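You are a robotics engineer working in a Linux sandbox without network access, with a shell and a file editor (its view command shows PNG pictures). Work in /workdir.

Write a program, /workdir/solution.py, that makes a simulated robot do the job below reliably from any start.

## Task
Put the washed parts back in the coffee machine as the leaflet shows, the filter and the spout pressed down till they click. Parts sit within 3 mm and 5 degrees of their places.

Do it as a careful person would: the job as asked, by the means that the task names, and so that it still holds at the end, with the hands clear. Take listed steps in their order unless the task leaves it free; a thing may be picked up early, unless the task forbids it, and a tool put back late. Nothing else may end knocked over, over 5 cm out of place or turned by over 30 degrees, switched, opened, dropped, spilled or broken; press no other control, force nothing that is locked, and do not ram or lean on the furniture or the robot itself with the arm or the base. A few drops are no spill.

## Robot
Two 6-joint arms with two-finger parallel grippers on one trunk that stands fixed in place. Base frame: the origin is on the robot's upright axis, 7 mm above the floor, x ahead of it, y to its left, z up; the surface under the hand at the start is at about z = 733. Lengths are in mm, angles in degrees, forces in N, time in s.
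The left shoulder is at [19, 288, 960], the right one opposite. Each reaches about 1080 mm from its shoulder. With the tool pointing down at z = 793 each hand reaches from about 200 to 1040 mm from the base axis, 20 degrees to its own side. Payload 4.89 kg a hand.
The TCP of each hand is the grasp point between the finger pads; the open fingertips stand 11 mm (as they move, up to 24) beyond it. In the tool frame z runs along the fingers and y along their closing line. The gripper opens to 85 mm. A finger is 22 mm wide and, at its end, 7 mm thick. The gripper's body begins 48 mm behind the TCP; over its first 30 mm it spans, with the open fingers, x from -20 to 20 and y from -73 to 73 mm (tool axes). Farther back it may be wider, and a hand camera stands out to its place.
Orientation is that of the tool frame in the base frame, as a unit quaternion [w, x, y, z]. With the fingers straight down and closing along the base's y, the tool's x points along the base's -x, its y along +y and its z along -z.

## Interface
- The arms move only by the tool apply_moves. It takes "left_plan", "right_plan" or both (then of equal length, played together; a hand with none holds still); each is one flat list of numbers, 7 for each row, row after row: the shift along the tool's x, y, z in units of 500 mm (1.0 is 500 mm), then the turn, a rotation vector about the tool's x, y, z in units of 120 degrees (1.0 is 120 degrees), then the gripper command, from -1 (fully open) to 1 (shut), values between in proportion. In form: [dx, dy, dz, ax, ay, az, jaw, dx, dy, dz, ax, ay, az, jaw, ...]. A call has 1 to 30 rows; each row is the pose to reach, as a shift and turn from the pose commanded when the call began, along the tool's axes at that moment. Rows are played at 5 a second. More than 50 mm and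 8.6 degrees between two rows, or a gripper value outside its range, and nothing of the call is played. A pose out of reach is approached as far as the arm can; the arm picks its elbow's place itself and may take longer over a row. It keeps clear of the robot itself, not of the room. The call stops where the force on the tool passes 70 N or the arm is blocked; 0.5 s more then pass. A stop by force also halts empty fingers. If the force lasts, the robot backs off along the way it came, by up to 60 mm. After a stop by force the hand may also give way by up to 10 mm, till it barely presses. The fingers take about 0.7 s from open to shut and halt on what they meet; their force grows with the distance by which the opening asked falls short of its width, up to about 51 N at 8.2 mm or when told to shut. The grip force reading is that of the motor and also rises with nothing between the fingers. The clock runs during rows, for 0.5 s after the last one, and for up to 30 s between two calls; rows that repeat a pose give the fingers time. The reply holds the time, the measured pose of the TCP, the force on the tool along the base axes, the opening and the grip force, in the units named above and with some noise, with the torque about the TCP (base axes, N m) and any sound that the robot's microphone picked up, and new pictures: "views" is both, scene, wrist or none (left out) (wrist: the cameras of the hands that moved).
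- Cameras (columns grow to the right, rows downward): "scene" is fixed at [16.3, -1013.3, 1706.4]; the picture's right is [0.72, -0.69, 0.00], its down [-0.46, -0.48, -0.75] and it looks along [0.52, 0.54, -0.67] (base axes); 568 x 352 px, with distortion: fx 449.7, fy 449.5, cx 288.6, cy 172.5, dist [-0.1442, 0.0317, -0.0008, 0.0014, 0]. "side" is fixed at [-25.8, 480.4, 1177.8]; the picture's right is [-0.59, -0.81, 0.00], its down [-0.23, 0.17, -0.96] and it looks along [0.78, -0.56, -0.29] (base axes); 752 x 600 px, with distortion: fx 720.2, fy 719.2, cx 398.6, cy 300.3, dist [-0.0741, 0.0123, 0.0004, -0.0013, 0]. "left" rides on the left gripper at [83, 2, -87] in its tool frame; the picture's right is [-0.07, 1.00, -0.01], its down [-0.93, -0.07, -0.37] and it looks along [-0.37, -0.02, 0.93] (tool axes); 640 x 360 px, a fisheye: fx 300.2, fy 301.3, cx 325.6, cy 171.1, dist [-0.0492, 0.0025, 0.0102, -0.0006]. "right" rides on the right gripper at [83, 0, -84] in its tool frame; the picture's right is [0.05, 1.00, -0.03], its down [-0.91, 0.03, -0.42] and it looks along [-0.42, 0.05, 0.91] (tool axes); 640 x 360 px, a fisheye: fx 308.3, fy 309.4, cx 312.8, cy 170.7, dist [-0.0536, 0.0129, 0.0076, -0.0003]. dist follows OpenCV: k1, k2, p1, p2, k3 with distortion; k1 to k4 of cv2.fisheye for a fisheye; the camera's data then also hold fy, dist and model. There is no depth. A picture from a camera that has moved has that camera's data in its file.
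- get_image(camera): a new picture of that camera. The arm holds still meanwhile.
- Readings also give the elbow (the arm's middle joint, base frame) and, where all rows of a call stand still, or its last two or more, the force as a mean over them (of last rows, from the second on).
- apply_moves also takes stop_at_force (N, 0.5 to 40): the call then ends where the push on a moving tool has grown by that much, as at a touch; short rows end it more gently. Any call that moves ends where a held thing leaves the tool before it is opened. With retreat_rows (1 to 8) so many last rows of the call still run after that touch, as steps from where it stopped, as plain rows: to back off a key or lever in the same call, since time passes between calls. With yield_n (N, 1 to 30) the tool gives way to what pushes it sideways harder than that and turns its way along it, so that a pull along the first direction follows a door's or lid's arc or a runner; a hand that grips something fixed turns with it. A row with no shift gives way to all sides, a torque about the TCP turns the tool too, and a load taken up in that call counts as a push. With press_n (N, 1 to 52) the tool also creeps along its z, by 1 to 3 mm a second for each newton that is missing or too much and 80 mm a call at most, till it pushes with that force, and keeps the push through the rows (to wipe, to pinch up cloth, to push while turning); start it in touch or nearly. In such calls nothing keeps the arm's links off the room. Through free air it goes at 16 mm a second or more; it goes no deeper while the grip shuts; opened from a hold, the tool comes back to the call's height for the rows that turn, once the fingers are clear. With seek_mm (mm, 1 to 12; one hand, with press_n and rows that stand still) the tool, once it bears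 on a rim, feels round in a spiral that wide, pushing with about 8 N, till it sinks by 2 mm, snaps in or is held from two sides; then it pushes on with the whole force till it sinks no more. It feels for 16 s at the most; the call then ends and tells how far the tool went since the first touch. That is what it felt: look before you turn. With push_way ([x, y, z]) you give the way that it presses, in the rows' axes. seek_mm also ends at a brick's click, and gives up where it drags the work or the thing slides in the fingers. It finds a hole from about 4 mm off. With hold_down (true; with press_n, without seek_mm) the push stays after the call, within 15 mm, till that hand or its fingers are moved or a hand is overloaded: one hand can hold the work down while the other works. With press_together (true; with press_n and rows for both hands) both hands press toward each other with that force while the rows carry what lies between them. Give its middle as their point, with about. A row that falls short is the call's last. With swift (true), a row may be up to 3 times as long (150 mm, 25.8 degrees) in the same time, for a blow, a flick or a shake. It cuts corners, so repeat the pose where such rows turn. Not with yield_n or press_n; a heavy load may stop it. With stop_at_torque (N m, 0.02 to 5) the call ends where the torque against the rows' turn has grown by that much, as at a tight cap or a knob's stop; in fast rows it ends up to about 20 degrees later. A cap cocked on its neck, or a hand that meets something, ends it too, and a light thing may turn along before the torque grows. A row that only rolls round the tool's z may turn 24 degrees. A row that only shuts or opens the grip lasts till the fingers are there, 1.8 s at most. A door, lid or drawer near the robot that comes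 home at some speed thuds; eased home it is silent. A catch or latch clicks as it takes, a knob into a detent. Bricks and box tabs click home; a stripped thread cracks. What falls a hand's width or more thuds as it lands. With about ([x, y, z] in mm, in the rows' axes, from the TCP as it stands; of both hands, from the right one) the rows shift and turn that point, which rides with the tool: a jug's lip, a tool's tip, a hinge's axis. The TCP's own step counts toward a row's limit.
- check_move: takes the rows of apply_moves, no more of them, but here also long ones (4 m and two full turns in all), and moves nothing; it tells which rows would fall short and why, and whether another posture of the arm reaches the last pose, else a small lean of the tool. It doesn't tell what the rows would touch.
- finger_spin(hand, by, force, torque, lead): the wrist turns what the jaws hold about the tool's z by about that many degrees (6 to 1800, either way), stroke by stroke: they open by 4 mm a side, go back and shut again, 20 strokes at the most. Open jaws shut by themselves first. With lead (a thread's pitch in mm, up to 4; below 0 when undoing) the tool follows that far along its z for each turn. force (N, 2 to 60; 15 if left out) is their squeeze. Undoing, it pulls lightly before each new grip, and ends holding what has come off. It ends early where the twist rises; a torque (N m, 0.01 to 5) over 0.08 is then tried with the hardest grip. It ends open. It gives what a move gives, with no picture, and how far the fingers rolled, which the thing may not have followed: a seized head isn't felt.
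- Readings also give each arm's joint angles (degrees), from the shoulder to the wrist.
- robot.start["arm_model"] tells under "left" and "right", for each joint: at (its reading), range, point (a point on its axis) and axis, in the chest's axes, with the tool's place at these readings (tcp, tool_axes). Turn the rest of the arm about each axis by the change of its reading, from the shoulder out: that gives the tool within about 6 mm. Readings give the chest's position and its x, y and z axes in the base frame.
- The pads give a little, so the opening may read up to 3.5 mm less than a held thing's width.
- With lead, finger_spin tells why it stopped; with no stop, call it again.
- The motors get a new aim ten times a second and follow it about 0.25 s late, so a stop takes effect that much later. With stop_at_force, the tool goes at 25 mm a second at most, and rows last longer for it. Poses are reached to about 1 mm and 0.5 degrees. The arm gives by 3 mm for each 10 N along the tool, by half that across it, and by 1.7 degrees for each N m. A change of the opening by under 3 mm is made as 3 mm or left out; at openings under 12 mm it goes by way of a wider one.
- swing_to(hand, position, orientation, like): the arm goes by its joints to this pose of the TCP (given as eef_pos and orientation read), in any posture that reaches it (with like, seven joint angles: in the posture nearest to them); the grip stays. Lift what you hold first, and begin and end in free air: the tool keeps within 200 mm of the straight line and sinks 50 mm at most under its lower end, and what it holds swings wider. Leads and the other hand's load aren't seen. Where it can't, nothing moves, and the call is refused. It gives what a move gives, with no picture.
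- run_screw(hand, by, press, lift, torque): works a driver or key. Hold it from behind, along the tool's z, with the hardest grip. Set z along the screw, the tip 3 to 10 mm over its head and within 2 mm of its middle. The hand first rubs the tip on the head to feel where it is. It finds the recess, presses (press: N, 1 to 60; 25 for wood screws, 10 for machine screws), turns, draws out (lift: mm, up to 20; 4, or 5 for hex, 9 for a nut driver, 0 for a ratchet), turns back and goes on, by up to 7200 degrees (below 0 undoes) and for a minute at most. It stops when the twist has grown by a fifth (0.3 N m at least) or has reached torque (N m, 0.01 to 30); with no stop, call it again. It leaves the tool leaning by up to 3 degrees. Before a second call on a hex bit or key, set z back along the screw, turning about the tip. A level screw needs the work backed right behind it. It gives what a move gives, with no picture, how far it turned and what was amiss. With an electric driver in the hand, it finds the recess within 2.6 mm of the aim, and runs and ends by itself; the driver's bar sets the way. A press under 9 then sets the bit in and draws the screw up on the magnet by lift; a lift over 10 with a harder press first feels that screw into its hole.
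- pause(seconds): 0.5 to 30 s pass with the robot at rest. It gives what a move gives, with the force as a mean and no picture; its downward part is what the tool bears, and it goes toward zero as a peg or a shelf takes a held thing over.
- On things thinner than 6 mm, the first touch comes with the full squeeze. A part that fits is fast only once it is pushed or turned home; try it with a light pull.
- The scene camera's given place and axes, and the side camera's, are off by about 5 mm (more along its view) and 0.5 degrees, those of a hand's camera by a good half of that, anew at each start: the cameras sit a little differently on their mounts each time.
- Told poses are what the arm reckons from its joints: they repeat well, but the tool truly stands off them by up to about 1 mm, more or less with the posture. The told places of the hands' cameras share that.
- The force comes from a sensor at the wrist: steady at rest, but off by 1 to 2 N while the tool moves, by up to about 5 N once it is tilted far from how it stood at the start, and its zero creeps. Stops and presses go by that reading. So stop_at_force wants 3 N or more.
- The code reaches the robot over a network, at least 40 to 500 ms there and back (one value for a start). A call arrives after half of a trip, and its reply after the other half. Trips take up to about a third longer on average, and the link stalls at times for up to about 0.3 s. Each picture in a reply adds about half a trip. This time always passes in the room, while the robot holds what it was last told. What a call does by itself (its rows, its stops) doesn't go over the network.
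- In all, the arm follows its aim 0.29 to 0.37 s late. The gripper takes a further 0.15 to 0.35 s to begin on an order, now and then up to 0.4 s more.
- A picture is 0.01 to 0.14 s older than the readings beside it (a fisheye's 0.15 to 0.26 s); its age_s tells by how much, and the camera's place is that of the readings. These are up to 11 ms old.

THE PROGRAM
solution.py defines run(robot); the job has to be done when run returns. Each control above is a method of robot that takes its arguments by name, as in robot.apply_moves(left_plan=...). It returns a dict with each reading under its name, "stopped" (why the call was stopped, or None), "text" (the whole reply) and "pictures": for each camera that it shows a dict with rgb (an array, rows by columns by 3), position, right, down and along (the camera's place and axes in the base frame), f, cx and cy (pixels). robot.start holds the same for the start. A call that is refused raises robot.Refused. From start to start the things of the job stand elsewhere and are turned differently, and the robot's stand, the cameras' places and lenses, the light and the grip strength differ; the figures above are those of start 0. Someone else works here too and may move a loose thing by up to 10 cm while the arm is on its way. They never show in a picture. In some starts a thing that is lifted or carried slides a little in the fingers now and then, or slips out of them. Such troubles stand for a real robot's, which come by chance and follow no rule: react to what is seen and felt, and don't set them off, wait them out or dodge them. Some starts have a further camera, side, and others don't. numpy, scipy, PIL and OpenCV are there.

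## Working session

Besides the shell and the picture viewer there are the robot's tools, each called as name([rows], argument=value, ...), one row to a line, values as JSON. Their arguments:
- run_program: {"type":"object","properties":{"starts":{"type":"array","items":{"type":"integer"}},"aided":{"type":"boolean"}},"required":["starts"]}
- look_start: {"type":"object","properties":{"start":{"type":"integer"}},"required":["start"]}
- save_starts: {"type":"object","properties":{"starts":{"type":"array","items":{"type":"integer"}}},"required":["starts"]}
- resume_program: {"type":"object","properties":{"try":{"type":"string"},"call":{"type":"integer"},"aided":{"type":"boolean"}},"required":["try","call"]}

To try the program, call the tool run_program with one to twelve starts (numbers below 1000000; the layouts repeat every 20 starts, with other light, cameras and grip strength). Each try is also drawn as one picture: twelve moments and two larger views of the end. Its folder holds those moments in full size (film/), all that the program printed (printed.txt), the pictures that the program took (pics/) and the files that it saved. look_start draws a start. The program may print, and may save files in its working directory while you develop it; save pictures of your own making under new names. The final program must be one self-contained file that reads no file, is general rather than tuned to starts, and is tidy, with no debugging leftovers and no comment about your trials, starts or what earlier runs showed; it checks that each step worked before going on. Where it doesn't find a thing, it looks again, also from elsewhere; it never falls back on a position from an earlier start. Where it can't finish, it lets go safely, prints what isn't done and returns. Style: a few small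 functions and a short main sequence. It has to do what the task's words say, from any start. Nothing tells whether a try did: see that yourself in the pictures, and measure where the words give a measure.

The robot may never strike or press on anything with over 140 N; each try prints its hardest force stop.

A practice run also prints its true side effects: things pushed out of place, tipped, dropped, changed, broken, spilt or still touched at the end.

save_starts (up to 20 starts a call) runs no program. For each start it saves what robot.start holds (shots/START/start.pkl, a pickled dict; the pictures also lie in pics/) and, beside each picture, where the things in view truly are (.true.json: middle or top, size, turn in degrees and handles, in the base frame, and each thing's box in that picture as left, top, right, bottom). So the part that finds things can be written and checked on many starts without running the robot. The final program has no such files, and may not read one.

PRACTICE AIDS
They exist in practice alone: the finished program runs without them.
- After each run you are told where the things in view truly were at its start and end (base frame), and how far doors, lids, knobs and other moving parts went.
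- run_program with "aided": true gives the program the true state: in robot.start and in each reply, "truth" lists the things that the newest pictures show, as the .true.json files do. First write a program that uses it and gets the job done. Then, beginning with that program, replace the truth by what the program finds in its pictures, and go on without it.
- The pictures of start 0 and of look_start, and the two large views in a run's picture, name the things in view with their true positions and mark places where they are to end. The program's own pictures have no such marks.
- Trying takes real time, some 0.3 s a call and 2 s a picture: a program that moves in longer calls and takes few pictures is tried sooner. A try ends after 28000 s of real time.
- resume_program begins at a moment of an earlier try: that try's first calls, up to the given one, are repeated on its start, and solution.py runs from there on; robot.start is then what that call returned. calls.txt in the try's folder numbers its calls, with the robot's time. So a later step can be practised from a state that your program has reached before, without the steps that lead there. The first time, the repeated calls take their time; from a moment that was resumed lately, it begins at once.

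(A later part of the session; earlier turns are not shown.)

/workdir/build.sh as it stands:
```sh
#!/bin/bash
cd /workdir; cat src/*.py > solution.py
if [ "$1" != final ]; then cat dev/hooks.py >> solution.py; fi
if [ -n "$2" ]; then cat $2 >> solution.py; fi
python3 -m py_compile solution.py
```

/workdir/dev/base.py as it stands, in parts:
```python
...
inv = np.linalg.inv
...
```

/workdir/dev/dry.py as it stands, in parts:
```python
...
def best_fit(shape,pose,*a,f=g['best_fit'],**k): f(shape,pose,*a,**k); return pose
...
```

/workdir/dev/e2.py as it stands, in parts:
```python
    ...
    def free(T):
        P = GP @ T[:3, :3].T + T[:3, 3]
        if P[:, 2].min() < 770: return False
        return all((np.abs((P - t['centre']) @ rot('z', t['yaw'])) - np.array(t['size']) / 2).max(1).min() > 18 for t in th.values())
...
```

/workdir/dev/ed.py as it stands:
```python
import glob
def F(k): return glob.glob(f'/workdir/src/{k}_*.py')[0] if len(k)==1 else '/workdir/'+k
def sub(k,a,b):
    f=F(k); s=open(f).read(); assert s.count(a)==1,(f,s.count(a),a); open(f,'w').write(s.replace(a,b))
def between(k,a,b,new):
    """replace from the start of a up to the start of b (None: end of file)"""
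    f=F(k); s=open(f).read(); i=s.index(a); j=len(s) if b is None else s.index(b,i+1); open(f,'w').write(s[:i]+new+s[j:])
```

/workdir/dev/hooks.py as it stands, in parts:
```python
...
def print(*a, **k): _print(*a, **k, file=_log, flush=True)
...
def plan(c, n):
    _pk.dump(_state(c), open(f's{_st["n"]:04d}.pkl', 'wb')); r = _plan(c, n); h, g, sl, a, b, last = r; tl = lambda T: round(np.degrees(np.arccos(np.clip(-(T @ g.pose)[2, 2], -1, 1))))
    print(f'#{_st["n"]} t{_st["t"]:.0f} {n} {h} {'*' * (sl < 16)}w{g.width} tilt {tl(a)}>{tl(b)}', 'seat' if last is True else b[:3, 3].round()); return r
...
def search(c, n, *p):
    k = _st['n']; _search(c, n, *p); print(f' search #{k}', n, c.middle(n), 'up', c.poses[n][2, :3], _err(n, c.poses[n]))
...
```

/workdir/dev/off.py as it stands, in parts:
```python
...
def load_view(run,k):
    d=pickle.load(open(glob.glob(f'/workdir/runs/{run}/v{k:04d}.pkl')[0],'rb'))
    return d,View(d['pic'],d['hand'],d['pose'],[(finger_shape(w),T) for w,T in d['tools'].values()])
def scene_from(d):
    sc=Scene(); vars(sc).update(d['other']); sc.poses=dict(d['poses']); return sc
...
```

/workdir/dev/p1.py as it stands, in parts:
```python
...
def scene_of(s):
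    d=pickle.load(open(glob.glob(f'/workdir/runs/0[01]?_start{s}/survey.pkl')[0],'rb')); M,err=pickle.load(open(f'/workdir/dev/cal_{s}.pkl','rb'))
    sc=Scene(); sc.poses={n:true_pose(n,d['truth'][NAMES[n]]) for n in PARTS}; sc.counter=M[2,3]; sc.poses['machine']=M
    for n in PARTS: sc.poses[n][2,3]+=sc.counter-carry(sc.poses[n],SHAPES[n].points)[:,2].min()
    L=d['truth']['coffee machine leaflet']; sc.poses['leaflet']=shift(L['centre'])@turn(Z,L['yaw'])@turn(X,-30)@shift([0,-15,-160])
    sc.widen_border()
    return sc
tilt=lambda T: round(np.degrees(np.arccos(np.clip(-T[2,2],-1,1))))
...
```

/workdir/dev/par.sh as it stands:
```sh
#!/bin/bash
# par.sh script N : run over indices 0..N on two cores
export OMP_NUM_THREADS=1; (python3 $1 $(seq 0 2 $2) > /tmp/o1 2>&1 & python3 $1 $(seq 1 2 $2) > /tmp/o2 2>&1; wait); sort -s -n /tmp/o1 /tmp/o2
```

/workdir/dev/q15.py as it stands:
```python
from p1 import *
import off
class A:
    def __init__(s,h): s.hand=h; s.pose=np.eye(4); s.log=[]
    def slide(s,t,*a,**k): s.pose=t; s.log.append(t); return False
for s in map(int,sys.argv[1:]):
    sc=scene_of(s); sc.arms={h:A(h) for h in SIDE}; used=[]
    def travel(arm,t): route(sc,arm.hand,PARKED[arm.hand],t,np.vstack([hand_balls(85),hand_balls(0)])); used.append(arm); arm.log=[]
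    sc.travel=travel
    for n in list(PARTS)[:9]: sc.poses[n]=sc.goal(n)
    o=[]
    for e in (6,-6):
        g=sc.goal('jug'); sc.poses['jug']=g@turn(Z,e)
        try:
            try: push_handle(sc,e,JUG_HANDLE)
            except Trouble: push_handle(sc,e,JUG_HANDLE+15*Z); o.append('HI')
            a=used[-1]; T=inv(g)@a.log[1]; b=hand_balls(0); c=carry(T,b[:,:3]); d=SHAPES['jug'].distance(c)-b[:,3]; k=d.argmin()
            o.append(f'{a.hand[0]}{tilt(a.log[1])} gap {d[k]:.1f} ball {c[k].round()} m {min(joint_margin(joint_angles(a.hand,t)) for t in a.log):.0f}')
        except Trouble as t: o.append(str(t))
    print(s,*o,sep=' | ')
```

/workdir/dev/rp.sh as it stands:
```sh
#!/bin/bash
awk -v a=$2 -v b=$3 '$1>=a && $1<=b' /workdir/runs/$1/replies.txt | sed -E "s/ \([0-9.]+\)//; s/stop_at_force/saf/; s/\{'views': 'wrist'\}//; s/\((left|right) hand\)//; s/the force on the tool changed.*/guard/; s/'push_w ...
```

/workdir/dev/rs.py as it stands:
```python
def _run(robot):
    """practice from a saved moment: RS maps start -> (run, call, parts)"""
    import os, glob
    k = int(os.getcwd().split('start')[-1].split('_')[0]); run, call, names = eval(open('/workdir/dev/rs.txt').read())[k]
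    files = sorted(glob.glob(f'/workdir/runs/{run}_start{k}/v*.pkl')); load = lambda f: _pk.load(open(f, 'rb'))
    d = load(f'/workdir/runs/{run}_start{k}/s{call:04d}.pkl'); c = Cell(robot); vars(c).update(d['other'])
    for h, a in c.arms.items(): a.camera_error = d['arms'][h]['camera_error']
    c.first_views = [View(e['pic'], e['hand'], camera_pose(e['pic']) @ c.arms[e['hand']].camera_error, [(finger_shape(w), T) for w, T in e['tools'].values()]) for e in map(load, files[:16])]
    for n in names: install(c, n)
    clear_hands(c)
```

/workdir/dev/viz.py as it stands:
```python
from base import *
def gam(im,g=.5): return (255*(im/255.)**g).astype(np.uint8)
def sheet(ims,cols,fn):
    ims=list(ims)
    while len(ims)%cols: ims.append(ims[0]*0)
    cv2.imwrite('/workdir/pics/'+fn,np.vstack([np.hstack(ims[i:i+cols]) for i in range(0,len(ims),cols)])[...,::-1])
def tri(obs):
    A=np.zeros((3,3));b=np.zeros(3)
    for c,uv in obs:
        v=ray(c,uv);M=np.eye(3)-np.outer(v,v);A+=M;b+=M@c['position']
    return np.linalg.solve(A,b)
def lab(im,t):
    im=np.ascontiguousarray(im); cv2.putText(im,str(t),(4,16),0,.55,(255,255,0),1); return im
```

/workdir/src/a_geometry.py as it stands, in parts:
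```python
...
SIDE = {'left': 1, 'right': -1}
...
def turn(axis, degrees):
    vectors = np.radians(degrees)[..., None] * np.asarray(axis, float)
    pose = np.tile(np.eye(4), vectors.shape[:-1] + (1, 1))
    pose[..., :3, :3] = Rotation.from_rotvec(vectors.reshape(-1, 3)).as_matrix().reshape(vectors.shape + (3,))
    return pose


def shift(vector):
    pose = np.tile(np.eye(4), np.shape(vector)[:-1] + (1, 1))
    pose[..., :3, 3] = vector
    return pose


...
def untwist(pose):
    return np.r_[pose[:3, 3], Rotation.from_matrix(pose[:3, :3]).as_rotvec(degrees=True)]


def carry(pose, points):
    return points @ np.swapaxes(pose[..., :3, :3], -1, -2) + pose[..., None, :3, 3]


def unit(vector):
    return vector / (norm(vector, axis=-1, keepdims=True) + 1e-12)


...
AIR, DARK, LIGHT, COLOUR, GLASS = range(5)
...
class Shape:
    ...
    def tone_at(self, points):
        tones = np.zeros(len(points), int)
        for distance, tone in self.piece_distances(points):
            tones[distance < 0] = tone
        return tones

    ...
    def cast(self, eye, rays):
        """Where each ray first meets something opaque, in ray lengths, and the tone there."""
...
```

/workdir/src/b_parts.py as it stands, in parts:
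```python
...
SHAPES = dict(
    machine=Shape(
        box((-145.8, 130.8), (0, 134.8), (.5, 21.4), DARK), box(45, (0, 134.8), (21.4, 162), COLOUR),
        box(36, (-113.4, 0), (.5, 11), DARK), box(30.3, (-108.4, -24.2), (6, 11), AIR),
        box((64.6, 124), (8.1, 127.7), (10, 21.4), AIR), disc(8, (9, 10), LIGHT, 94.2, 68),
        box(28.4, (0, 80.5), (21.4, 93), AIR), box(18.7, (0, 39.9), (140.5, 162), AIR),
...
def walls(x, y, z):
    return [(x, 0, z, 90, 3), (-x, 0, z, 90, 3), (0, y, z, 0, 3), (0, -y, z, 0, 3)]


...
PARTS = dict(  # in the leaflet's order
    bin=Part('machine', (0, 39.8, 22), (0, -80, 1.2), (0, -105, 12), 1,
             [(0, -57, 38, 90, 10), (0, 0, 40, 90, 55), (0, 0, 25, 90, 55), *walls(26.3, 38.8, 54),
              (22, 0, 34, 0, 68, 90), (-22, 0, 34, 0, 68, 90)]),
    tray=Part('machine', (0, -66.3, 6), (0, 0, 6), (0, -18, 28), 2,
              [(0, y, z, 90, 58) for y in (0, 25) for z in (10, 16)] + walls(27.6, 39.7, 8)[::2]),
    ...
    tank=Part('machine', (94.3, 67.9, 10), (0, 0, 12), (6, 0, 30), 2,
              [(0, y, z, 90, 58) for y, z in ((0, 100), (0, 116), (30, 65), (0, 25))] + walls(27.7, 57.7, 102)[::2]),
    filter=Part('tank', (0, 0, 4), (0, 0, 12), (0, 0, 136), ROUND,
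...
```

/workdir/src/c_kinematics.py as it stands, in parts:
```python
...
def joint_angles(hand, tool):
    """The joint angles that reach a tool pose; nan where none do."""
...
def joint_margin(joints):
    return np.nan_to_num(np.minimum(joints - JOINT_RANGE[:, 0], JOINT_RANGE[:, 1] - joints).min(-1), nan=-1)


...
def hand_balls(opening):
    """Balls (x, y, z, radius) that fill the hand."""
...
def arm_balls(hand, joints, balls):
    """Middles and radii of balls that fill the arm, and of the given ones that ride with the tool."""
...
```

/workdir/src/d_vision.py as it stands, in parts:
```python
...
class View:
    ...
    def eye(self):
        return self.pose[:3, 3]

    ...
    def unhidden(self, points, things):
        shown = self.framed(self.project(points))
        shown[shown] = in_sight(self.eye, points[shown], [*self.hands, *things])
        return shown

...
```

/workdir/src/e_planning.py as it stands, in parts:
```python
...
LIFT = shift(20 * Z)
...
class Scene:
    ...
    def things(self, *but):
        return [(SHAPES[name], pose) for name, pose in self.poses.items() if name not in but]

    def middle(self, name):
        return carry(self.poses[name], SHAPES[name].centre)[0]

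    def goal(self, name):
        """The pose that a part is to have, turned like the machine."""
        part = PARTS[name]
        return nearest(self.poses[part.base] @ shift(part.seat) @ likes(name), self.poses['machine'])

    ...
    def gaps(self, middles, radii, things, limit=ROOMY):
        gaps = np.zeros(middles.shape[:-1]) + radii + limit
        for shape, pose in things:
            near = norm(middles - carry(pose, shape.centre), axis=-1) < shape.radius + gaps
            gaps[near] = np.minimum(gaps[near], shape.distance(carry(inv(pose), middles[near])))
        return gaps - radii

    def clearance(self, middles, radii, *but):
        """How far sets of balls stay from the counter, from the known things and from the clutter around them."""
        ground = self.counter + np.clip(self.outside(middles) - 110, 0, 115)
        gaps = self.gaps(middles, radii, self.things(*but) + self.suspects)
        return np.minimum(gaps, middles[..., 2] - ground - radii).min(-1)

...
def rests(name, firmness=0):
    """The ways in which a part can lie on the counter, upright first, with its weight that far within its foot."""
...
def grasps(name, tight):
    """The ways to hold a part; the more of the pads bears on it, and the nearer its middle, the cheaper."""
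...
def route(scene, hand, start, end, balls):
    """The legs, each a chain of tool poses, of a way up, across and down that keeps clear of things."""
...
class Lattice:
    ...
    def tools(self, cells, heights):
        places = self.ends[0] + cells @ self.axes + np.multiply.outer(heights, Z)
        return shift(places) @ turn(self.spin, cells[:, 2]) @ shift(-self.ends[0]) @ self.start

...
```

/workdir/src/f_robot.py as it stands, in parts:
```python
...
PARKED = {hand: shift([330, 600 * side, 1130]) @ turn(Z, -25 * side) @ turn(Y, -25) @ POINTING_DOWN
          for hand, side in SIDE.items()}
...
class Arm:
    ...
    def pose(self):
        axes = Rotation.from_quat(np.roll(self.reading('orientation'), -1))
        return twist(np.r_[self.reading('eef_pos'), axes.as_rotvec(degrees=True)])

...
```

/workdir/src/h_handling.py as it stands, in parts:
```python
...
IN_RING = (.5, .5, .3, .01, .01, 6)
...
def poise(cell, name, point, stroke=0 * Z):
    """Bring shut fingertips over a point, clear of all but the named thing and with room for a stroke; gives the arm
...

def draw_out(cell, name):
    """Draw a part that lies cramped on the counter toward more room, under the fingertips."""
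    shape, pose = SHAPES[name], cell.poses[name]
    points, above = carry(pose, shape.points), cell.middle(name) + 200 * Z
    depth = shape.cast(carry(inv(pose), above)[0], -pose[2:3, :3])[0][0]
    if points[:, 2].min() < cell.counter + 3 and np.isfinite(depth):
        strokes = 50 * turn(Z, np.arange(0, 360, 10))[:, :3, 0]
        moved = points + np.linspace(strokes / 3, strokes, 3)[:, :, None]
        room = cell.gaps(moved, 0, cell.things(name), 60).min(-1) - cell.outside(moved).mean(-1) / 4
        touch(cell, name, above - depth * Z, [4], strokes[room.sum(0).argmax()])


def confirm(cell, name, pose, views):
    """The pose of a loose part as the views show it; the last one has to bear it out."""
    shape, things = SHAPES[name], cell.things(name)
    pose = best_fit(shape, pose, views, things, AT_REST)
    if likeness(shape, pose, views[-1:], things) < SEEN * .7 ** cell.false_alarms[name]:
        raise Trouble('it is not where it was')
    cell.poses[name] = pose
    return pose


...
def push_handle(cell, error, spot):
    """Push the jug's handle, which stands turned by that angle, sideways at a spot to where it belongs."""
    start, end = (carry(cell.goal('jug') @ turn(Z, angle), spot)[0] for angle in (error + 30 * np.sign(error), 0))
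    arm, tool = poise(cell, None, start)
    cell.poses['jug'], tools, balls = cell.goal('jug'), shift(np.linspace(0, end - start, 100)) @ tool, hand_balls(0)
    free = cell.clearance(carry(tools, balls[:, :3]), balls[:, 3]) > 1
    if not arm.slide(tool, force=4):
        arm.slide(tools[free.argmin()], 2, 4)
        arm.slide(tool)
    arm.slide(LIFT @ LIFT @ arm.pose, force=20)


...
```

View /workdir/pics/a.png

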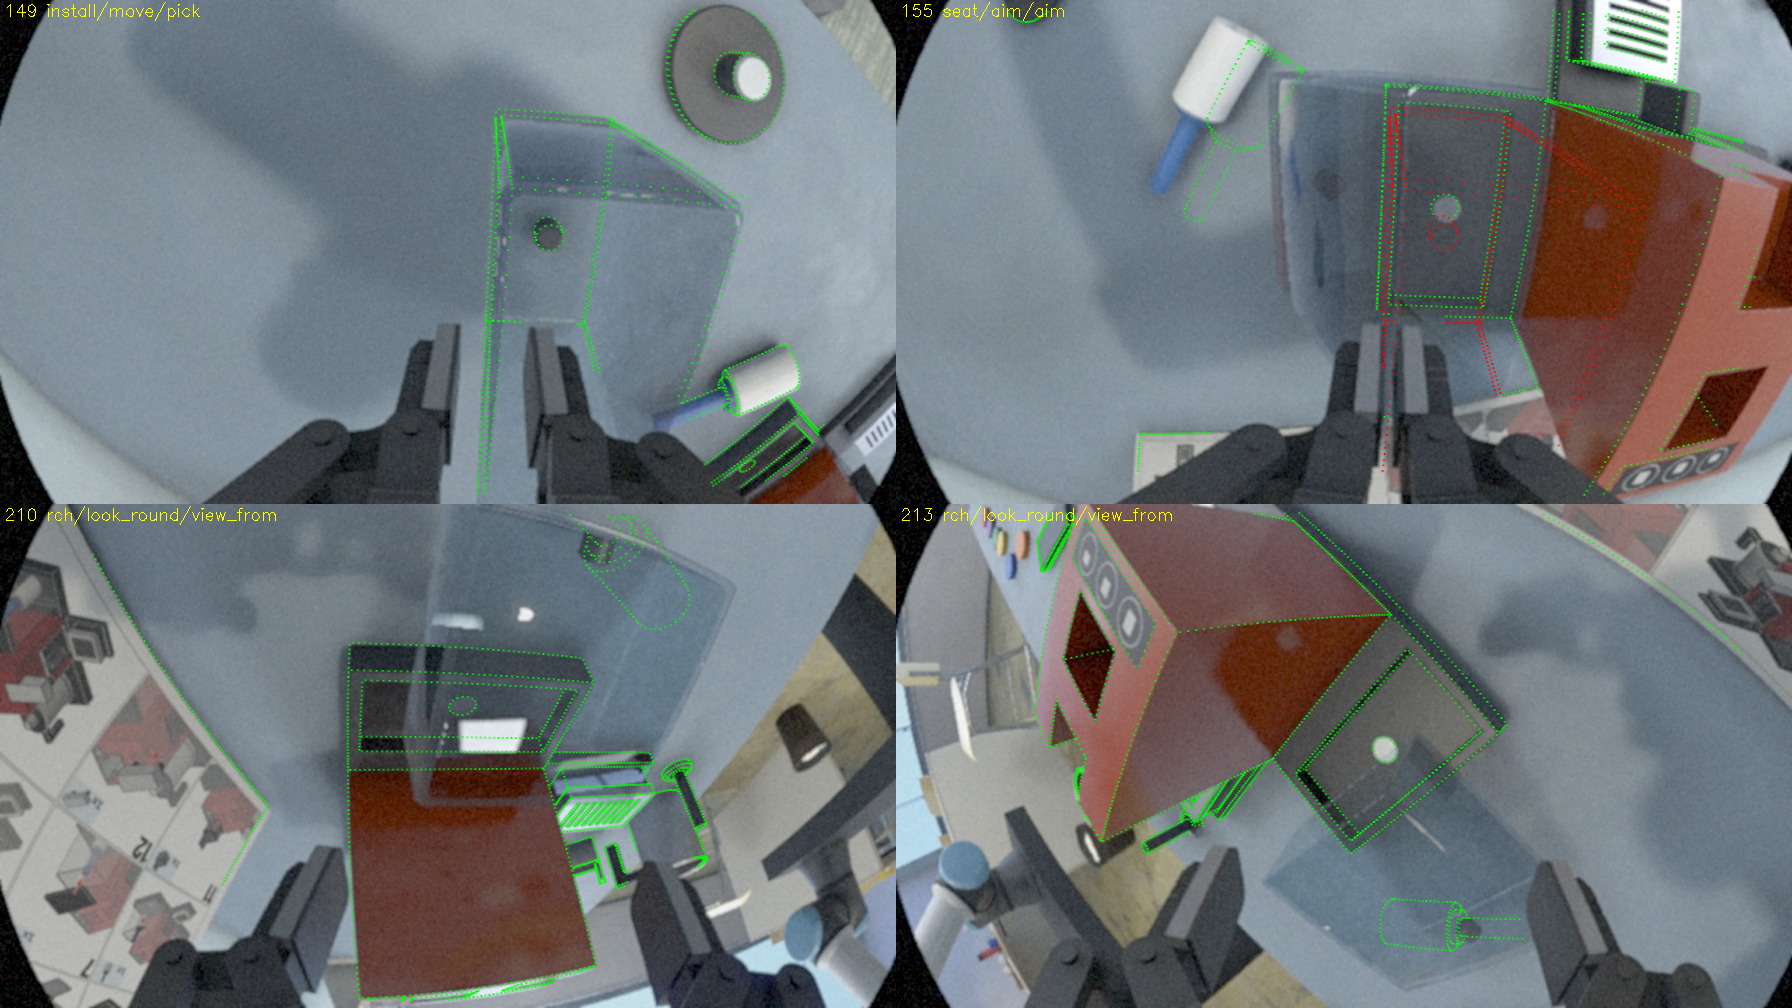

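```bash
cd /workdir && for d in runs/029_* runs/03[024]_*; do grep -h ' tank ' $d/log.txt | grep '^#' | awk -v d=${d##*start} '{printf "%s:%s/%s%s ", d,$5,$7,($8=="seat"?"":"~")}'; done; echo; cd dev; cat > q18.py <<'E'
from off import *
run='034_start3009'
for k in range(255,308):
    if glob.glob(f'/workdir/runs/{run}/v{k:04d}.pkl'):
        d,v=load_view(run,k); sc=scene_from(d); g=sc.goal('jug'); P=best_fit(SHAPES['jug'],g,[v],sc.things('jug'),IN_RING,g)
        print(k,d['who'][-28:],round(untwist(inv(g)@P)[5],1),v.unhidden(carry(g,np.array([[-60,0,73]])),sc.things('jug')))
E
OMP_NUM_THREADS=1 python3 q18.py
```

```text
2000:w3/0>0 2002:w3/10>10 2003:w3/0>0 2004:w3/10>10 2006:w3/0>0 2007:*w3/35>35 2012:w3/30>30 2001:w3/0>0 2005:w3/0>0 2008:w3/10>10 2009:w3/0>0 2011:w3/20>20 2014:w3/0>0 2015:w3/10>10 2010:w3/10>10 2013:w3/10>10 2016:w58/30>30~ 2016:w3/0>0 2017:w3/10>10 2018:w3/0>0 2019:w3/30>30 2034:w3/0>0 3001:w3/0>0 3005:w3/0>0 3008:w3/0>0 3009:w3/0>0 3011:w3/20>20 3014:w3/0>0 3018:w3/0>0 
256 install/is_home/inspect -1.4 [ True]
259 inspect/look_round/view_from -1.2 [ True]
261 inspect/look_round/view_from -1.1 [ True]
264 g_error/look_round/view_from -1.4 [ True]
266 g_error/look_round/view_from -1.5 [ True]
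270 install/move/pick -1.2 [False]
273 install/move/pick 0.0 [False]
279 seat/aim/aim -0.8 [ True]
286 install/is_home/inspect -11.2 [ True]
288 inspect/look_round/view_from -11.0 [ True]
291 inspect/look_round/view_from -11.5 [ True]
294 g_error/look_round/view_from -11.4 [ True]
296 g_error/look_round/view_from -6.6 [ True]
305 g_error/look_round/view_from 0.5 [ True]
307 g_error/look_round/view_from -1.4 [ True]
```

```bash
cd /workdir/dev && cat p4.py; cat dr2.py
```

```text
"""plans from every rest"""
from p1 import *
JOBS=[(n,k) for n in PARTS for k in range(1,len(rests(n)))]
if __name__=='__main__':
 for j in map(int,sys.argv[1:]):
  if j>=len(JOBS): continue
  n,k=JOBS[j]; out=[]; t0=time.time()
  if os.environ.get('ONLY') and n not in os.environ['ONLY'].split(): continue
  if len(rests(n))>6 and min(norm(rests(n)[k]-q) for q in rests(n,5))>.1: continue
  for s in (2,10,13):
    sc=scene_of(s); rng=np.random.default_rng(s+j)
    for m in PARTS:
        if m==n: break
        sc.poses[m]=sc.goal(m)
    while True:
        P=sc.poses['machine']@shift([rng.uniform(-250,250),rng.uniform(-160,130),0])@turn(Z,rng.uniform(0,360))@rests(n)[k]
        if sc.gaps(carry(P,SHAPES[n].points),0,sc.things(n)).min()>10: break
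    sc.poses[n]=P; o=''; at=dict(PARKED)
    try:
        for _ in range(7):
            h,g,sl,a,b,last=plan(sc,n); o+='*'*(sl<16)+f'{h[0].upper()}{g.width}/{tilt(a@g.pose)}>{tilt(b@g.pose)}'
            route(sc,h,at[h],a@g.pose@BACK_OFF,hand_balls(min(85,g.width+sl)))
            P=carry(inv(g.pose),SHAPES[n].points[::3]); del sc.poses[n]
            legs=low_route(sc,h,LIFT@a@g.pose,(shift(sc.goal(n)[:3,:3]@PARTS[n].entry) if last else LIFT)@b@g.pose,np.vstack([hand_balls(g.width),np.c_[P,0*P[:,0]]]),carry(inv(g.pose),SHAPES[n].centre)[0])
            o+='^' if len(legs[0])>1 else ''
            at=dict(PARKED); at[h]=b@g.pose@BACK_OFF
            if last: break
            sc.poses[n]=laid_flat(sc,n,b)
            if .4<b[2,2]<.8 and SHAPES[n].high[2]<32: o+='T'; sc.poses[n]=shift([*b[:2,3],sc.counter])@aligned(b[:3,2],Z)@shift(-b[:3,3])@b
        else: o+='!!LOOP'
    except Trouble as e: o+='!!'+str(e)[:8]
    out.append(o)
  print(j,n,rests(n)[k][2,:3].round(1)+0,*out,'%ds'%(time.time()-t0),flush=True)
def _run(robot):
    """practice: let each chosen part go once on its way, and see whether the program recovers"""
    import os
    k = int(os.getcwd().split('start')[-1]); rng = np.random.default_rng(k)
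    LOW = ['bin', 'tray', 'grid', 'tank', 'jug']; todo = set(LOW if k // 100 % 2 == 0 else set(PARTS) - set(LOW))
    c = Cell(robot); survey(c); follow = Arm.follow
    def f(arm, legs):
        n = arm.load
        if n in todo:
            P = [arm.pose]
            for leg in legs: P += rows_along([P[-1], *leg], 20, 7.5, 3)
            H = np.array([carry(T @ arm.held, SHAPES[n].points)[:, 2].min() - c.counter for T in P]); ok = np.flatnonzero((H > (22 if n in LOW else 45)) & (H < 125))
            if len(ok):
                j = rng.choice(ok); todo.discard(n); arm.play(P[1:max(2, j - 1)]); arm.load = None; arm.opening = min(85, arm.width + 12); arm.play((P + P[-1:] * 3)[max(j - 1, 1):j + 3])
                print(f'DROP #{_st["n"]}', n, 'h', H[j].round(), 'of', H.max().round()); arm.load = n; arm.release(arm.pose @ arm.held, 0); raise Trouble('dropped')
        follow(arm, legs)
    Arm.follow = f
    for n in PARTS:
        try: install(c, n)
        except Trouble as e:
            print('GIVEN UP', e)
            if n in LOW: break
    c.park()
```

```bash
cd /workdir/dev && cat > q19.py <<'E'
from p1 import *
base=[(0, y, z, 90, 58) for y, z in ((0, 100), (0, 116), (30, 65), (0, 25))]
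V={0:base+walls(27.7,57.7,102)[::2],1:base+walls(27.7,57.7,102)[::2]+[(27.7,0,93,90,3)]+[(x,57.7,110,0,3) for x in (-14,14)]}
for v in map(int,sys.argv[1:]):
  PARTS['tank'].holds=V[v]; grasps.cache_clear()
  rest=[r for r in rests('tank') if abs(r[2,0])>.9][0]
  for s,pos in ((1,(240,0)),(10,(240,20)),(13,(200,-80))):
    o=[]
    for yaw in range(0,360,30):
      sc=scene_of(s)
      for m in ('bin','tray','grid'): sc.poses[m]=sc.goal(m)
      P=shift(carry(sc.poses['machine'],np.array([*pos,0]))[0])@turn(Z,yaw)@rest; sc.poses['tank']=P
      for m in list(sc.poses):
          if m not in ('tank','machine','leaflet') and sc.gaps(carry(P,SHAPES['tank'].points),0,[(SHAPES[m],sc.poses[m])]).min()<10: del sc.poses[m]
      try: h,g,sl,a,b,last=plan(sc,'tank'); o.append(f'{np.degrees(np.arctan2(P[1,2],P[0,2])):.0f}:{h[0]}{tilt(a@g.pose)}')
      except Trouble: o.append('-')
    print(v,s,*o,flush=True)
E
./par.sh q19.py 1
```

```text
0 1 - - - 90:r50 120:r50 150:r50 180:l45 -150:r45 -120:r50 -90:r50 -60:r50 -
0 10 - - - - 120:r50 150:r50 180:r50 -150:r50 -120:r50 -90:r50 - -
0 13 - - - 90:r50 120:r50 150:r50 - -150:l50 -120:r50 -90:r50 -60:r50 -
1 1 - - - 90:r50 120:r50 150:r50 180:l45 -150:r45 -120:r50 -90:r50 -60:r50 -
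1 10 - - - - 120:r50 150:r50 180:r50 -150:r50 -120:r50 -90:r70 - -
1 13 - - - 90:r50 120:r50 150:r50 - -150:l50 -120:r50 -90:r50 -60:r50 -
```

```bash
cd /workdir/dev && cat > q20.py <<'E'
import glob,re
for d in sorted(glob.glob('/workdir/runs/02[359]_*')+glob.glob('/workdir/runs/03[024]_*')):
    w0=None; o=[]; seen=False
    for l in open(d+'/replies.txt'):
        m=re.search(r'^(\d+) .*?\) (\S+) .* w ([\d.]+) elbow',l)
        if not m: continue
        k,who,w=int(m[1]),m[2],float(m[3])
        if who.endswith('pick/grip'): w0=w; seen=False
        elif 'release' in who or 'pick/slide' in who or 'left the tool' in l: w0=None
        elif w0 is not None and abs(w-w0)>.55 and not seen: o.append(f'#{k} {who.split("/")[-2]} {w0}>{w}'); seen=True
    if o and ('02' not in d.split('/')[-1][:2] or any(' 2.' in x or ' 3.' in x for x in o) or '029' in d): print(d.split('/')[-1],*o[:4],sep=' | ')
E
python3 q20.py
```

```text
023_start217 | #62 run 69.9>82.1 | #117 run 2.8>14.7 | #172 run 58.0>70.8
023_start218 | #48 run 4.8>16.8 | #102 run 2.8>14.8 | #201 run 58.0>70.0
025_start237 | #47 travel 10.0>21.6 | #125 travel 58.0>70.8 | #201 travel 58.0>70.0 | #277 travel 2.8>14.8
025_start238 | #47 travel 10.1>21.6 | #184 travel 58.0>70.9 | #262 travel 58.0>69.5 | #339 travel 2.9>14.8
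030_start2005 | #292 travel 69.3>68.6
032_start2019 | #205 travel 70.5>69.9
034_start3001 | #154 travel 2.8>4.0
034_start3014 | #207 travel 69.6>68.8
```

```bash
cd /workdir/dev && cat > /tmp/e1.py <<'E'
from ed import *
sub('h','''    points, above = carry(pose, shape.points), cell.middle(name) + 200 * Z
    depth = shape.cast(carry(inv(pose), above)[0], -pose[2:3, :3])[0][0]
    if points[:, 2].min() < cell.counter + 3 and np.isfinite(depth):
''','''    points, plumb = carry(pose, shape.points), cell.middle(name) + np.arange(shape.radius, 0, -.5)[:, None] * Z
    solid = shape.tone_at(carry(inv(pose), plumb)) != AIR
    if points[:, 2].min() < cell.counter + 3 and solid.any():
''')
sub('h',"above - depth * Z","plumb[solid][0]")
sub('b',"""(0, 25))] + walls(27.7, 57.7, 102)[::2]),""","""(0, 25))]
              + walls(27.7, 57.7, 102)[::2] + walls(27.7, 57.7, 92)[::2]),""")
E
PYTHONPATH=. python3 /tmp/e1.py; cat > q21.py <<'E'
from p1 import *
o=[]
for s in range(20):
    sc=scene_of(s)
    for m in ('bin','tray','grid'): sc.poses[m]=sc.goal(m)
    h,g,sl,a,b,last=plan(sc,'tank'); o.append(f'{s}:{"*"*(sl<16)}{g.hold[:3]}/{tilt(a@g.pose)}')
print(*o)
E
OMP_NUM_THREADS=1 python3 q21.py; cd ..; echo "{3001:('034',143,['tank'])}" > dev/rs.txt; ./build.sh dev dev/rs.py
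```

```text
0:(27.7, 0, 92)/0 1:(27.7, 0, 92)/0 2:(27.7, 0, 92)/10 3:(27.7, 0, 92)/0 4:(27.7, 0, 92)/10 5:(27.7, 0, 92)/0 6:(27.7, 0, 92)/0 7:*(0, 57.7, 102)/32 8:(27.7, 0, 92)/10 9:(27.7, 0, 92)/0 10:(27.7, 0, 92)/10 11:(0, 57.7, 92)/20 12:(27.7, 0, 92)/30 13:(27.7, 0, 92)/10 14:(27.7, 0, 92)/0 15:(27.7, 0, 92)/10 16:(27.7, 0, 102)/60 17:(27.7, 0, 92)/10 18:(27.7, 0, 92)/0 19:(27.7, 0, 92)/30
```

resume_program(try="034_start3001", call=143)

```text
start 3001: the program ran to its end; ended at 6253 s after 1396 calls; force stops 0; side effects: none; picture: runs/035_start3001/film.png
truly, at the start (base frame, mm): capsule bin middle [1039.0, 143.0, 772.0], turned 162.0 degrees; drip tray middle [894.0, -509.0, 749.0], turned -162.0 degrees; cup grid middle [654.0, -225.0, 745.0], turned -5.0 degrees; water tank middle [740.0, -496.0, 800.0], turned -72.0 degrees; tank lid middle [873.0, 323.0, 745.0], turned 47.0 degrees; milk frother jug middle [692.0, 12.0, 778.0], turned -155.0 degrees; frother whisk middle [677.0, -76.0, 771.0], turned -169.0 degrees; frother lid middle [627.0, -439.0, 753.0], turned -50.0 degrees; capsule holder middle [758.0, 74.0, 764.0], turned 106.0 degrees; water filter middle [800.0, -330.0, 755.0], turned -49.0 degrees; coffee spout middle [910.0, 108.0, 759.0], turned 178.0 degrees; coffee machine middle [849.0, -109.0, 819.0], turned -107.0 degrees; orange tin lid middle [821.0, 480.0, 745.0], turned -57.0 degrees; blue tin lid middle [765.0, 548.0, 745.0], turned -107.0 degrees
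truly, at the end (base frame, mm): capsule bin middle [864.0, -122.0, 794.0], turned -108.0 degrees; drip tray middle [774.0, -93.0, 755.0], turned -107.0 degrees; cup grid middle [774.0, -93.0, 767.0], turned 73.0 degrees; water tank middle [926.0, -434.0, 767.0], turned 75.0 degrees; tank lid middle [873.0, 323.0, 745.0], turned 47.0 degrees; milk frother jug middle [692.0, 12.0, 778.0], turned -155.0 degrees; frother whisk middle [677.0, -76.0, 771.0], turned -169.0 degrees; frother lid middle [627.0, -439.0, 753.0], turned -50.0 degrees; capsule holder middle [758.0, 74.0, 764.0], turned 106.0 degrees; water filter middle [773.0, -222.0, 754.0], turned -136.0 degrees; coffee spout middle [910.0, 108.0, 759.0], turned 178.0 degrees; spring plug middle [342.0, -770.0, 763.0], turned 173.0 degrees; plug rest middle [343.0, -770.0, 745.0], turned -7.0 degrees; blind roller middle [93.0, -720.0, 765.0], turned 173.0 degrees
```

```bash
cd /workdir && cat runs/035*/log.txt; dev/rp.sh 035_start3001 6 18 170
```

```text
#1 t460 tank right w3 tilt 0>0 seat
 #13 slid 0.0 M [-1.   0.1]  FAIL SEEK [-2.7 -2.4 17.7]
 [#19 stopped in row 5 (right hand): the held thing left the tool;]
 !#21 it slipped out of the fingers @seat/slide/play
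  rec #66 [133. -50.  18.] C -4.6
  rec #78 [101.  68.  41.] C 6.3
  rec #92 [ 368. -316.  113.] C -19.3
  rec #106 [-167.  214.  189.] C -3.6
  rec #123 [-627.   27.  144.] C -60.1
 search #23 tank [ 821.4 -297.6  779.6] up [-1.  -0.   0.2] 
 !#123 no way to take the tank to its seat @move/plan/plan
  rec #176 [105. -50.  22.] C -4.6
  rec #190 [181.  41.  27.] C 8.9
  rec #204 [ 363. -318.  112.] C -10.1
  rec #221 [-627.   27.  144.] C -63.3
  rec #234 [-597. -294.  122.] C -6.1
 search #132 tank [ 826.6 -265.8  784.6] up [-0.9  0.   0.3] 
 !#234 no way to take the tank to its seat @move/plan/plan
  rec #287 [105. -50.  22.] C -5.0
  rec #300 [149.  37.  27.] C 10.4
  rec #313 [182. 111.  58.] C 8.3
  rec #326 [ 368. -316.  112.] C -7.5
  rec #340 [-178.  220.  184.] C -5.5
 search #243 tank [ 858.7 -266.1  787. ] up [-0.9  0.   0.4] 
 !#340 no way to take the tank to its seat @move/plan/plan
  rec #393 [105. -50.  22.] C -4.7
  rec #409 [140.  67.  45.] C 6.8
  rec #422 [218. 146.  49.] C 8.9
  rec #435 [ 368. -317.  112.] C -18.6
  rec #450 [-174.  221.  184.] C -5.1
 search #347 tank [ 897.6 -298.8  782.7] up [-1.   0.   0.3] 
 !#450 no way to take the tank to its seat @move/plan/plan
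  rec #501 [105. -50.  22.] C -4.7
  rec #515 [159. 114.  30.] C 8.0
  rec #528 [232. 117.  31.] C 9.6
  rec #540 [ 363. -318.  112.] C -17.2
  rec #554 [-168.  218.  184.] C -5.0
 search #457 tank [ 926.2 -331.9  777.9] up [-1.   0.   0.2] 
 !#554 no way to take the tank to its seat @move/plan/plan
  rec #605 [105. -50.  22.] C -5.5
  rec #620 [182. 151.  31.] C 9.4
  rec #632 [256. 144.  31.] C 10.8
  rec #645 [ 367. -317.  112.] C -13.0
  rec #659 [-158.  217.  189.] C -4.3
 search #561 tank [ 924.8 -353.4  765.9] up [-1.  0.  0.] 
 !#659 no way to take the tank to its seat @move/plan/plan
  rec #710 [105. -50.  22.] C -4.2
  rec #724 [203. 156.  29.] C 8.0
  rec #737 [259. 121.   9.] C 10.3
  rec #750 [ 368. -316.  112.] C -13.5
  rec #764 [-178.  220.  185.] C -5.4
 search #666 tank [ 926.4 -399.1  765.8] up [-1.  0.  0.] 
 !#764 no way to take the tank to its seat @move/plan/plan
  rec #814 [105. -50.  22.] C -5.8
  rec #826 [246. 172.  29.] C 10.5
  rec #839 [277. 122.   9.] C 12.5
  rec #853 [ 368. -316.  112.] C -14.2
  rec #866 [-168.  218.  185.] C -4.7
 search #771 tank [ 919.4 -441.8  765.9] up [-1. -0.  0.] 
 !#866 no way to take the tank to its seat @move/plan/plan
  rec #917 [105. -50.  22.] C -4.3
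  rec #929 [289. 178.  29.] C 11.1
  rec #942 [259. 121.   9.] C 12.2
  rec #955 [ 367. -317.  112.] C -36.6
  rec #968 [-165.  224.  184.] C -4.5
 search #873 tank [ 927.7 -400.   765.8] up [-1.  0.  0.] 
 !#968 no way to take the tank to its seat @move/plan/plan
  rec #1018 [105. -50.  22.] C -5.6
  rec #1030 [247. 173.  29.] C 10.8
  rec #1044 [272. 125.   9.] C 13.4
  rec #1057 [ 363. -318.  112.] C -80.5
  rec #1070 [-167.  214.  189.] C -3.9
 search #975 tank [ 921.2 -441.2  765.8] up [-1.  0. -0.] 
 !#1070 no way to take the tank to its seat @move/plan/plan
  rec #1121 [105. -50.  22.] C -4.2
  rec #1134 [288. 179.  29.] C 11.6
  rec #1148 [251. 114.   9.] C 9.0
  rec #1161 [ 363. -318.  112.] C -28.9
  rec #1176 [-174.  221.  184.] C -5.4
 search #1077 tank [ 922.9 -394.9  765.8] up [-1. -0.  0.] 
 !#1176 no way to take the tank to its seat @move/plan/plan
  rec #1226 [105. -50.  22.] C -5.1
  rec #1240 [243. 167.  29.] C 8.2
  rec #1253 [267. 124.   9.] C 10.4
  rec #1267 [ 363. -318.  108.] C -6.3
  rec #1280 [-162.  215.  189.] C -4.7
 search #1183 tank [ 923.5 -438.9  765.9] up [-1.  0.  0.] 
 !#1280 no way to take the tank to its seat @move/plan/plan
  rec #1331 [105. -50.  22.] C -4.9
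  rec #1344 [285. 181.  29.] C 11.2
  rec #1358 [251. 114.   9.] C 9.0
  rec #1371 [ 368. -316.  112.] C -12.8
  rec #1387 [-627.   27.  144.] C -57.5
 search #1287 tank [ 924.8 -392.4  765.8] up [-1. -0.  0.] 
 !#1387 no way to take the tank to its seat @move/plan/plan
 !#1396 the tank is not in its seat: no way to take the tank to its seat @run/_run/install
Traceback (most recent call last):
  File "solution.py", line 1638, in run
    try: _run(_Robot(robot))
         ~~~~^^^^^^^^^^^^^^^
  File "solution.py", line 1655, in _run
    for n in names: install(c, n)
                    ~~~~~~~^^^^^^
  File "solution.py", line 1564, in install
    raise Trouble(f'the {name} is not in its seat: {reason}')
<run_path>.Trouble: the tank is not in its seat: no way to take the tank to its seat

calls 1396 sim 6253.3 real 4748 in calls 3230
6 474.8 move/pick/slide saf: 6 [748.1 -520.2 853.0] F [0.3 -0.1 0.5] w 19.6 elbow 86.1
7 476.3 _v/view/picture  [748.1 -520.2 853.0] F [0.1 0.0 0.6] w 19.6 elbow 86.1
8 478.0 move/pick/slide saf: 8 [748.0 -520.3 853.1] F [0.1 0.4 0.6] w 19.6 elbow 86.2
9 480.3 move/pick/grip  [748.1 -520.3 852.6] F [0.3 0.0 0.5] w 2.8 elbow 86.2
10 482.5 seat/bring/slide saf: 20 [748.3 -520.5 872.8] F [-0.1 -0.7 -1.3] w 2.8 elbow 85.2
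11 490.2 bring/travel/follow  [898.6 -345.5 892.2] F [-0.1 0.4 -1.1] w 2.8 elbow 46.6
12 493.5 bring/travel/follow  [861.1 -257.4 896.3] F [-0.6 -4.1 5.9] w 9.6 elbow 52.5
13 494.9 _v/view/picture  [861.1 -257.3 896.4] F [-0.7 -3.7 6.4] w 9.6 elbow 52.5
14 497.1 move/seat/slide saf: 5 [865.0 -249.3 886.3] F [0.7 -3.1 6.9] w 10.0 elbow 53.8
15 499.1 ease_in/ease_in/slide saf: 7 [864.8 -247.6 882.4] F [-0.4 -0.5 3.5] w 8.0 elbow 55.1 stopped in row 6 : guard
16 501.1 ease_in/ease_in/press press_n: 10  [864.8 -247.3 882.3] F [-0.6 0.8 8.7] w 8.0 elbow 54.9
17 518.2 ease_in/ease_in/press press_n: 10  seek_mm: 4 [861.1 -248.0 879.7] F [2.3 -0.3 4.0] w 5.6 elbow 56.6 the right tool went since the first touch: [-4.1 -0.9 -2.8]
18 519.8 seat/withdraw/slide saf: 20 [860.6 -248.3 885.4] F [1.0 0.0 2.1] w 4.8 elbow 56.1
```

```bash
cd /workdir/dev && cat > /tmp/e1.py <<'E'
from ed import *
sub('h','''    if not arm.slide(tool, force=4):
        arm.slide(tools[free.argmin()], 2, 4)
        arm.slide(tool)
    arm.slide(LIFT @ LIFT @ arm.pose, force=20)
''','''    shove(arm, tool, tools[free.argmin()])
''')
sub('h','''def draw_out(''','''def shove(arm, start, end):
    """Lower the fingertips to one pose, push gently across to another, and come up again."""
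    if not arm.slide(start, force=4):
        arm.slide(end, 2, 4)
        arm.slide(start)
    arm.slide(LIFT @ LIFT @ arm.pose, force=20)


def turn_tank(cell):
    """A tank on its side can be gripped only at its mouth: push that round toward the robot."""
    pose = cell.poses['tank']
    away = pose[:3, 1] * np.sign(pose[:2, 1] @ pose[:2, 3]) * [1, 1, 0]
    arm, tool = poise(cell, None, carry(pose, 110 * Z)[0] + 85 * away + 10 * Z)
    shove(arm, tool, shift(-80 * away) @ tool)


def draw_out(''')
sub('h','''def confirm(''','''def make_reachable(cell, name):
    """Push or draw a part that lies where no grip can be had."""
    pose = cell.poses[name]
    if name == 'tank' and abs(pose[2, 0]) > .7 and pose[:2, 2] @ unit(pose[:2, 3]) > -.7:
        with suppress(Trouble):
            return turn_tank(cell)
    draw_out(cell, name)


def confirm(''')
sub('i',"        draw_out(cell, name)","        make_reachable(cell, name)")
E
PYTHONPATH=. python3 /tmp/e1.py; cat > q22.py <<'E'
from p1 import *
class A:
    def __init__(s,h): s.hand=h; s.pose=np.eye(4); s.log=[]
    def slide(s,t,*a,**k): s.pose=t; s.log.append(t); return False
for f in ['/workdir/runs/034_start3001/s0262.pkl']+sorted(glob.glob('/workdir/runs/035_start3001/s*.pkl'))[1:8]:
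    if 'solution' in f: continue
    sc=scene_from(pickle.load(open(f,'rb'))); sc.arms={h:A(h) for h in SIDE}; used=[]
    def travel(arm,t): route(sc,arm.hand,PARKED[arm.hand],t,np.vstack([hand_balls(85),hand_balls(0)])); used.append(arm); arm.log=[]
    sc.travel=travel; P=sc.poses['tank']
    try:
        turn_tank(sc); a=used[-1]; J=joint_angles(a.hand,np.array(a.log[:2])); print(f[-9:],a.hand,tilt(a.log[0]),a.log[0][:3,3],a.log[1][:3,3],joint_margin(J),sc.clearance(*arm_balls(a.hand,J,hand_balls(0)),'tank'))
    except Trouble as t: print(f[-9:],t)
E
OMP_NUM_THREADS=1 python3 q22.py
```

```text
s0262.pkl right 5 [ 932.11 -274.74  827.94] [ 856.97 -247.28  827.94] [32.55 34.7 ] [19.03  8.62]
s0123.pkl right 5 [ 924.08 -273.29  824.65] [ 846.83 -252.54  824.65] [39.25 55.68] [20.32 23.7 ]
s0234.pkl right 5 [ 925.56 -255.97  835.41] [ 849.15 -232.27  835.41] [31.15 50.46] [18.94  5.71]
s0340.pkl right 10 [ 958.06 -253.97  840.95] [ 881.69 -230.18  840.95] [25.19 36.5 ] [18.85 -5.31]
s0450.pkl right 15 [ 996.92 -281.35  832.34] [ 920.73 -256.99  832.34] [26.43 51.96] [25.    5.16]
s0554.pkl right 20 [1023.22 -311.73  824.03] [ 946.66 -288.53  824.03] [25.5  50.94] [25. 25.]
s0659.pkl right 15 [1024.34 -332.3   801.87] [ 947.72 -309.31  801.87] [15.77 47.42] [19.42 25.  ]
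s0764.pkl right 15 [1025.99 -378.5   801.8 ] [ 949.48 -355.12  801.8 ] [16.95 48.38] [16.9 25. ]
```

```bash
cd /workdir/dev && cat > /tmp/e1.py <<'E'
from ed import *
between('h','def shove','def draw_out','''def shove(cell, point, stroke, stops):
    """Lower shut fingertips to a point, and push gently along a stroke till it ends or comes to one of the stops."""
    arm, tool = poise(cell, None, point)
    tools, balls = shift(np.linspace(0, stroke, 100)) @ tool, hand_balls(0)
    free = cell.gaps(carry(tools[:-1], balls[:, :3]), balls[:, 3], stops).min(1) > 1
    if not arm.slide(tool, force=4):
        arm.slide(tools[free.cumprod().sum()], 2, 4)
        arm.slide(tool)
    arm.slide(LIFT @ LIFT @ arm.pose, force=20)


def turn_tank(cell):
    """A tank on its side can be gripped only at its mouth: push that round toward the robot."""
    pose = cell.poses['tank']
    away = pose[:3, 1] * np.sign(pose[:2, 1] @ pose[:2, 3]) * [1, 1, 0]
    shove(cell, carry(pose, 110 * Z)[0] + 85 * away + 10 * Z, -80 * away, cell.things('tank'))


''')
between('h',"    arm, tool = poise(cell, None, start)\n",'def jug_error','''    shove(cell, start, end - start, [*cell.things('jug'), (SHAPES['jug'], cell.goal('jug'))])


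''')
E
PYTHONPATH=. python3 /tmp/e1.py; OMP_NUM_THREADS=1 python3 q22.py | head -4;  OMP_NUM_THREADS=1 python3 q15.py 5 9; cd ..; echo "{3001:('034',262,['tank','filter'])}" > dev/rs.txt; ./build.sh dev dev/rs.py
```

```text
s0262.pkl right 5 [ 932.11 -274.74  827.94] [ 856.97 -247.28  827.94] [32.55 34.7 ] [19.03  8.62]
s0123.pkl right 5 [ 924.08 -273.29  824.65] [ 846.83 -252.54  824.65] [39.25 55.68] [20.32 23.7 ]
s0234.pkl right 5 [ 925.56 -255.97  835.41] [ 849.15 -232.27  835.41] [31.15 50.46] [18.94  5.71]
s0340.pkl right 10 [ 958.06 -253.97  840.95] [ 939.55 -248.2   840.95] [25.19 32.83] [18.85  0.76]
5 | l25 gap 0.7 ball [-67. -11.  61.] m 6 | HI | l45 gap 0.8 ball [-67.  13.  76.] m 12
9 | l0 gap 1.0 ball [-63. -14.  68.] m 17 | l20 gap 1.0 ball [-61.  12.  77.] m 22
```

resume_program(try="034_start3001", call=262)

```text
start 3001: the program ran to its end; ended at 1612 s after 179 calls; force stops 0; side effects: none; picture: runs/036_start3001/film.png
truly, at the start (base frame, mm): capsule bin middle [1039.0, 143.0, 772.0], turned 162.0 degrees; drip tray middle [894.0, -509.0, 749.0], turned -162.0 degrees; cup grid middle [654.0, -225.0, 745.0], turned -5.0 degrees; water tank middle [740.0, -496.0, 800.0], turned -72.0 degrees; tank lid middle [873.0, 323.0, 745.0], turned 47.0 degrees; milk frother jug middle [692.0, 12.0, 778.0], turned -155.0 degrees; frother whisk middle [677.0, -76.0, 771.0], turned -169.0 degrees; frother lid middle [627.0, -439.0, 753.0], turned -50.0 degrees; capsule holder middle [758.0, 74.0, 764.0], turned 106.0 degrees; water filter middle [800.0, -330.0, 755.0], turned -49.0 degrees; coffee spout middle [910.0, 108.0, 759.0], turned 178.0 degrees; coffee machine middle [849.0, -109.0, 819.0], turned -107.0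 degrees; orange tin lid middle [821.0, 480.0, 745.0], turned -57.0 degrees; blue tin lid middle [765.0, 548.0, 745.0], turned -107.0 degrees
truly, at the end (base frame, mm): capsule bin middle [867.0, -116.0, 794.0], turned -106.0 degrees; drip tray middle [776.0, -90.0, 755.0], turned -106.0 degrees; cup grid middle [776.0, -90.0, 767.0], turned 75.0 degrees; water tank middle [879.0, -217.0, 810.0], turned -106.0 degrees; tank lid middle [873.0, 323.0, 745.0], turned 47.0 degrees; milk frother jug middle [692.0, 12.0, 778.0], turned -155.0 degrees; frother whisk middle [677.0, -76.0, 771.0], turned -169.0 degrees; frother lid middle [627.0, -439.0, 753.0], turned -50.0 degrees; capsule holder middle [758.0, 74.0, 764.0], turned 106.0 degrees; water filter middle [879.0, -217.0, 806.0], turned -103.0 degrees; coffee spout middle [910.0, 108.0, 759.0], turned 178.0 degrees; spring plug middle [342.0, -770.0, 763.0], turned 173.0 degrees; plug rest middle [343.0, -770.0, 745.0], turned -7.0 degrees
```

```bash
cd /workdir && python3 dev/ev.py '036*' | cut -c1-1500
```

```text
== 036_start3001 seeks 0  !#1 no way to take the tank to its seat @plan/plan !#5 the right arm was held up @travel/follow C 6.3 C -7.1 C -5.6 C -81.4 C -4.5 at 1002,-242,811 up[0 .2 1];
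#150 filter R w13 0>0 seat calls 179 sim 1611.6
```

```bash
cd /workdir && dev/rp.sh 036_start3001 1 9 260; cat runs/036_start3001/printed.txt | head -5; ls runs/036_start3001/film
```

```text
1 932.5 __init__/__init__/picture  [329.8 -614.2 1085.7] F [-0.3 -0.7 0.3] w 85.2 elbow 123.7
2 939.9 travel/travel/follow  [361.1 636.7 1165.7] F [0.6 1.1 -0.7] w 84.8 elbow 107.8
3 941.9 travel/travel/follow  [330.1 600.5 1130.0] F [0.1 0.9 -0.5] w 84.8 elbow 116.8
4 948.8 poise/travel/follow  [929.2 -287.2 856.8] F [0.5 -0.9 0.0] w 0.0 elbow 40.5
5 950.4 poise/travel/follow  [933.8 -280.3 855.3] F [-2.1 -14.1 13.4] w 0.0 elbow 40.3
6 955.8 poise/travel/follow  [828.5 -277.5 848.6] F [-0.1 -0.3 0.5] w 0.0 elbow 65.8
7 957.7 draw_out/touch/slide saf: 8 [830.0 -282.9 839.4] F [0.1 -0.7 0.8] w 0.0 elbow 66.6
8 962.1 draw_out/touch/slide saf: 3 [829.7 -282.5 824.2] F [-0.4 0.1 0.7] w 0.0 elbow 67.8
9 967.2 draw_out/touch/press press_n: 4  [846.0 -235.6 797.7] F [0.4 -0.1 0.6] w 0.0 elbow 61.9
00_457s.png
01_517s.png
02_574s.png
03_642s.png
04_731s.png
05_817s.png
06_978s.png
07_1085s.png
08_1207s.png
09_1344s.png
10_1493s.png
11_1612s.png
```

```bash
cd /workdir && python3 -c "
from PIL import Image
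import glob
a=[Image.open(f) for f in ['runs/036_start3001/film/01_517s.png','runs/036_start3001/film/05_817s.png','runs/036_start3001/film/06_978s.png',sorted(glob.glob('runs/034_start3001/film/*'))[2]]]
print(a[0].size, sorted(glob.glob('runs/034_start3001/film/*'))[2])
w,h=a[0].size
o=Image.new('RGB',(2*w,2*h))
for i,x in enumerate(a): o.paste(x,(i%2*w,i//2*h))
o.thumbnail((1500,1500)); o.save('pics/a.png')"
```

```text
(640, 400) runs/034_start3001/film/02_289s.png
```

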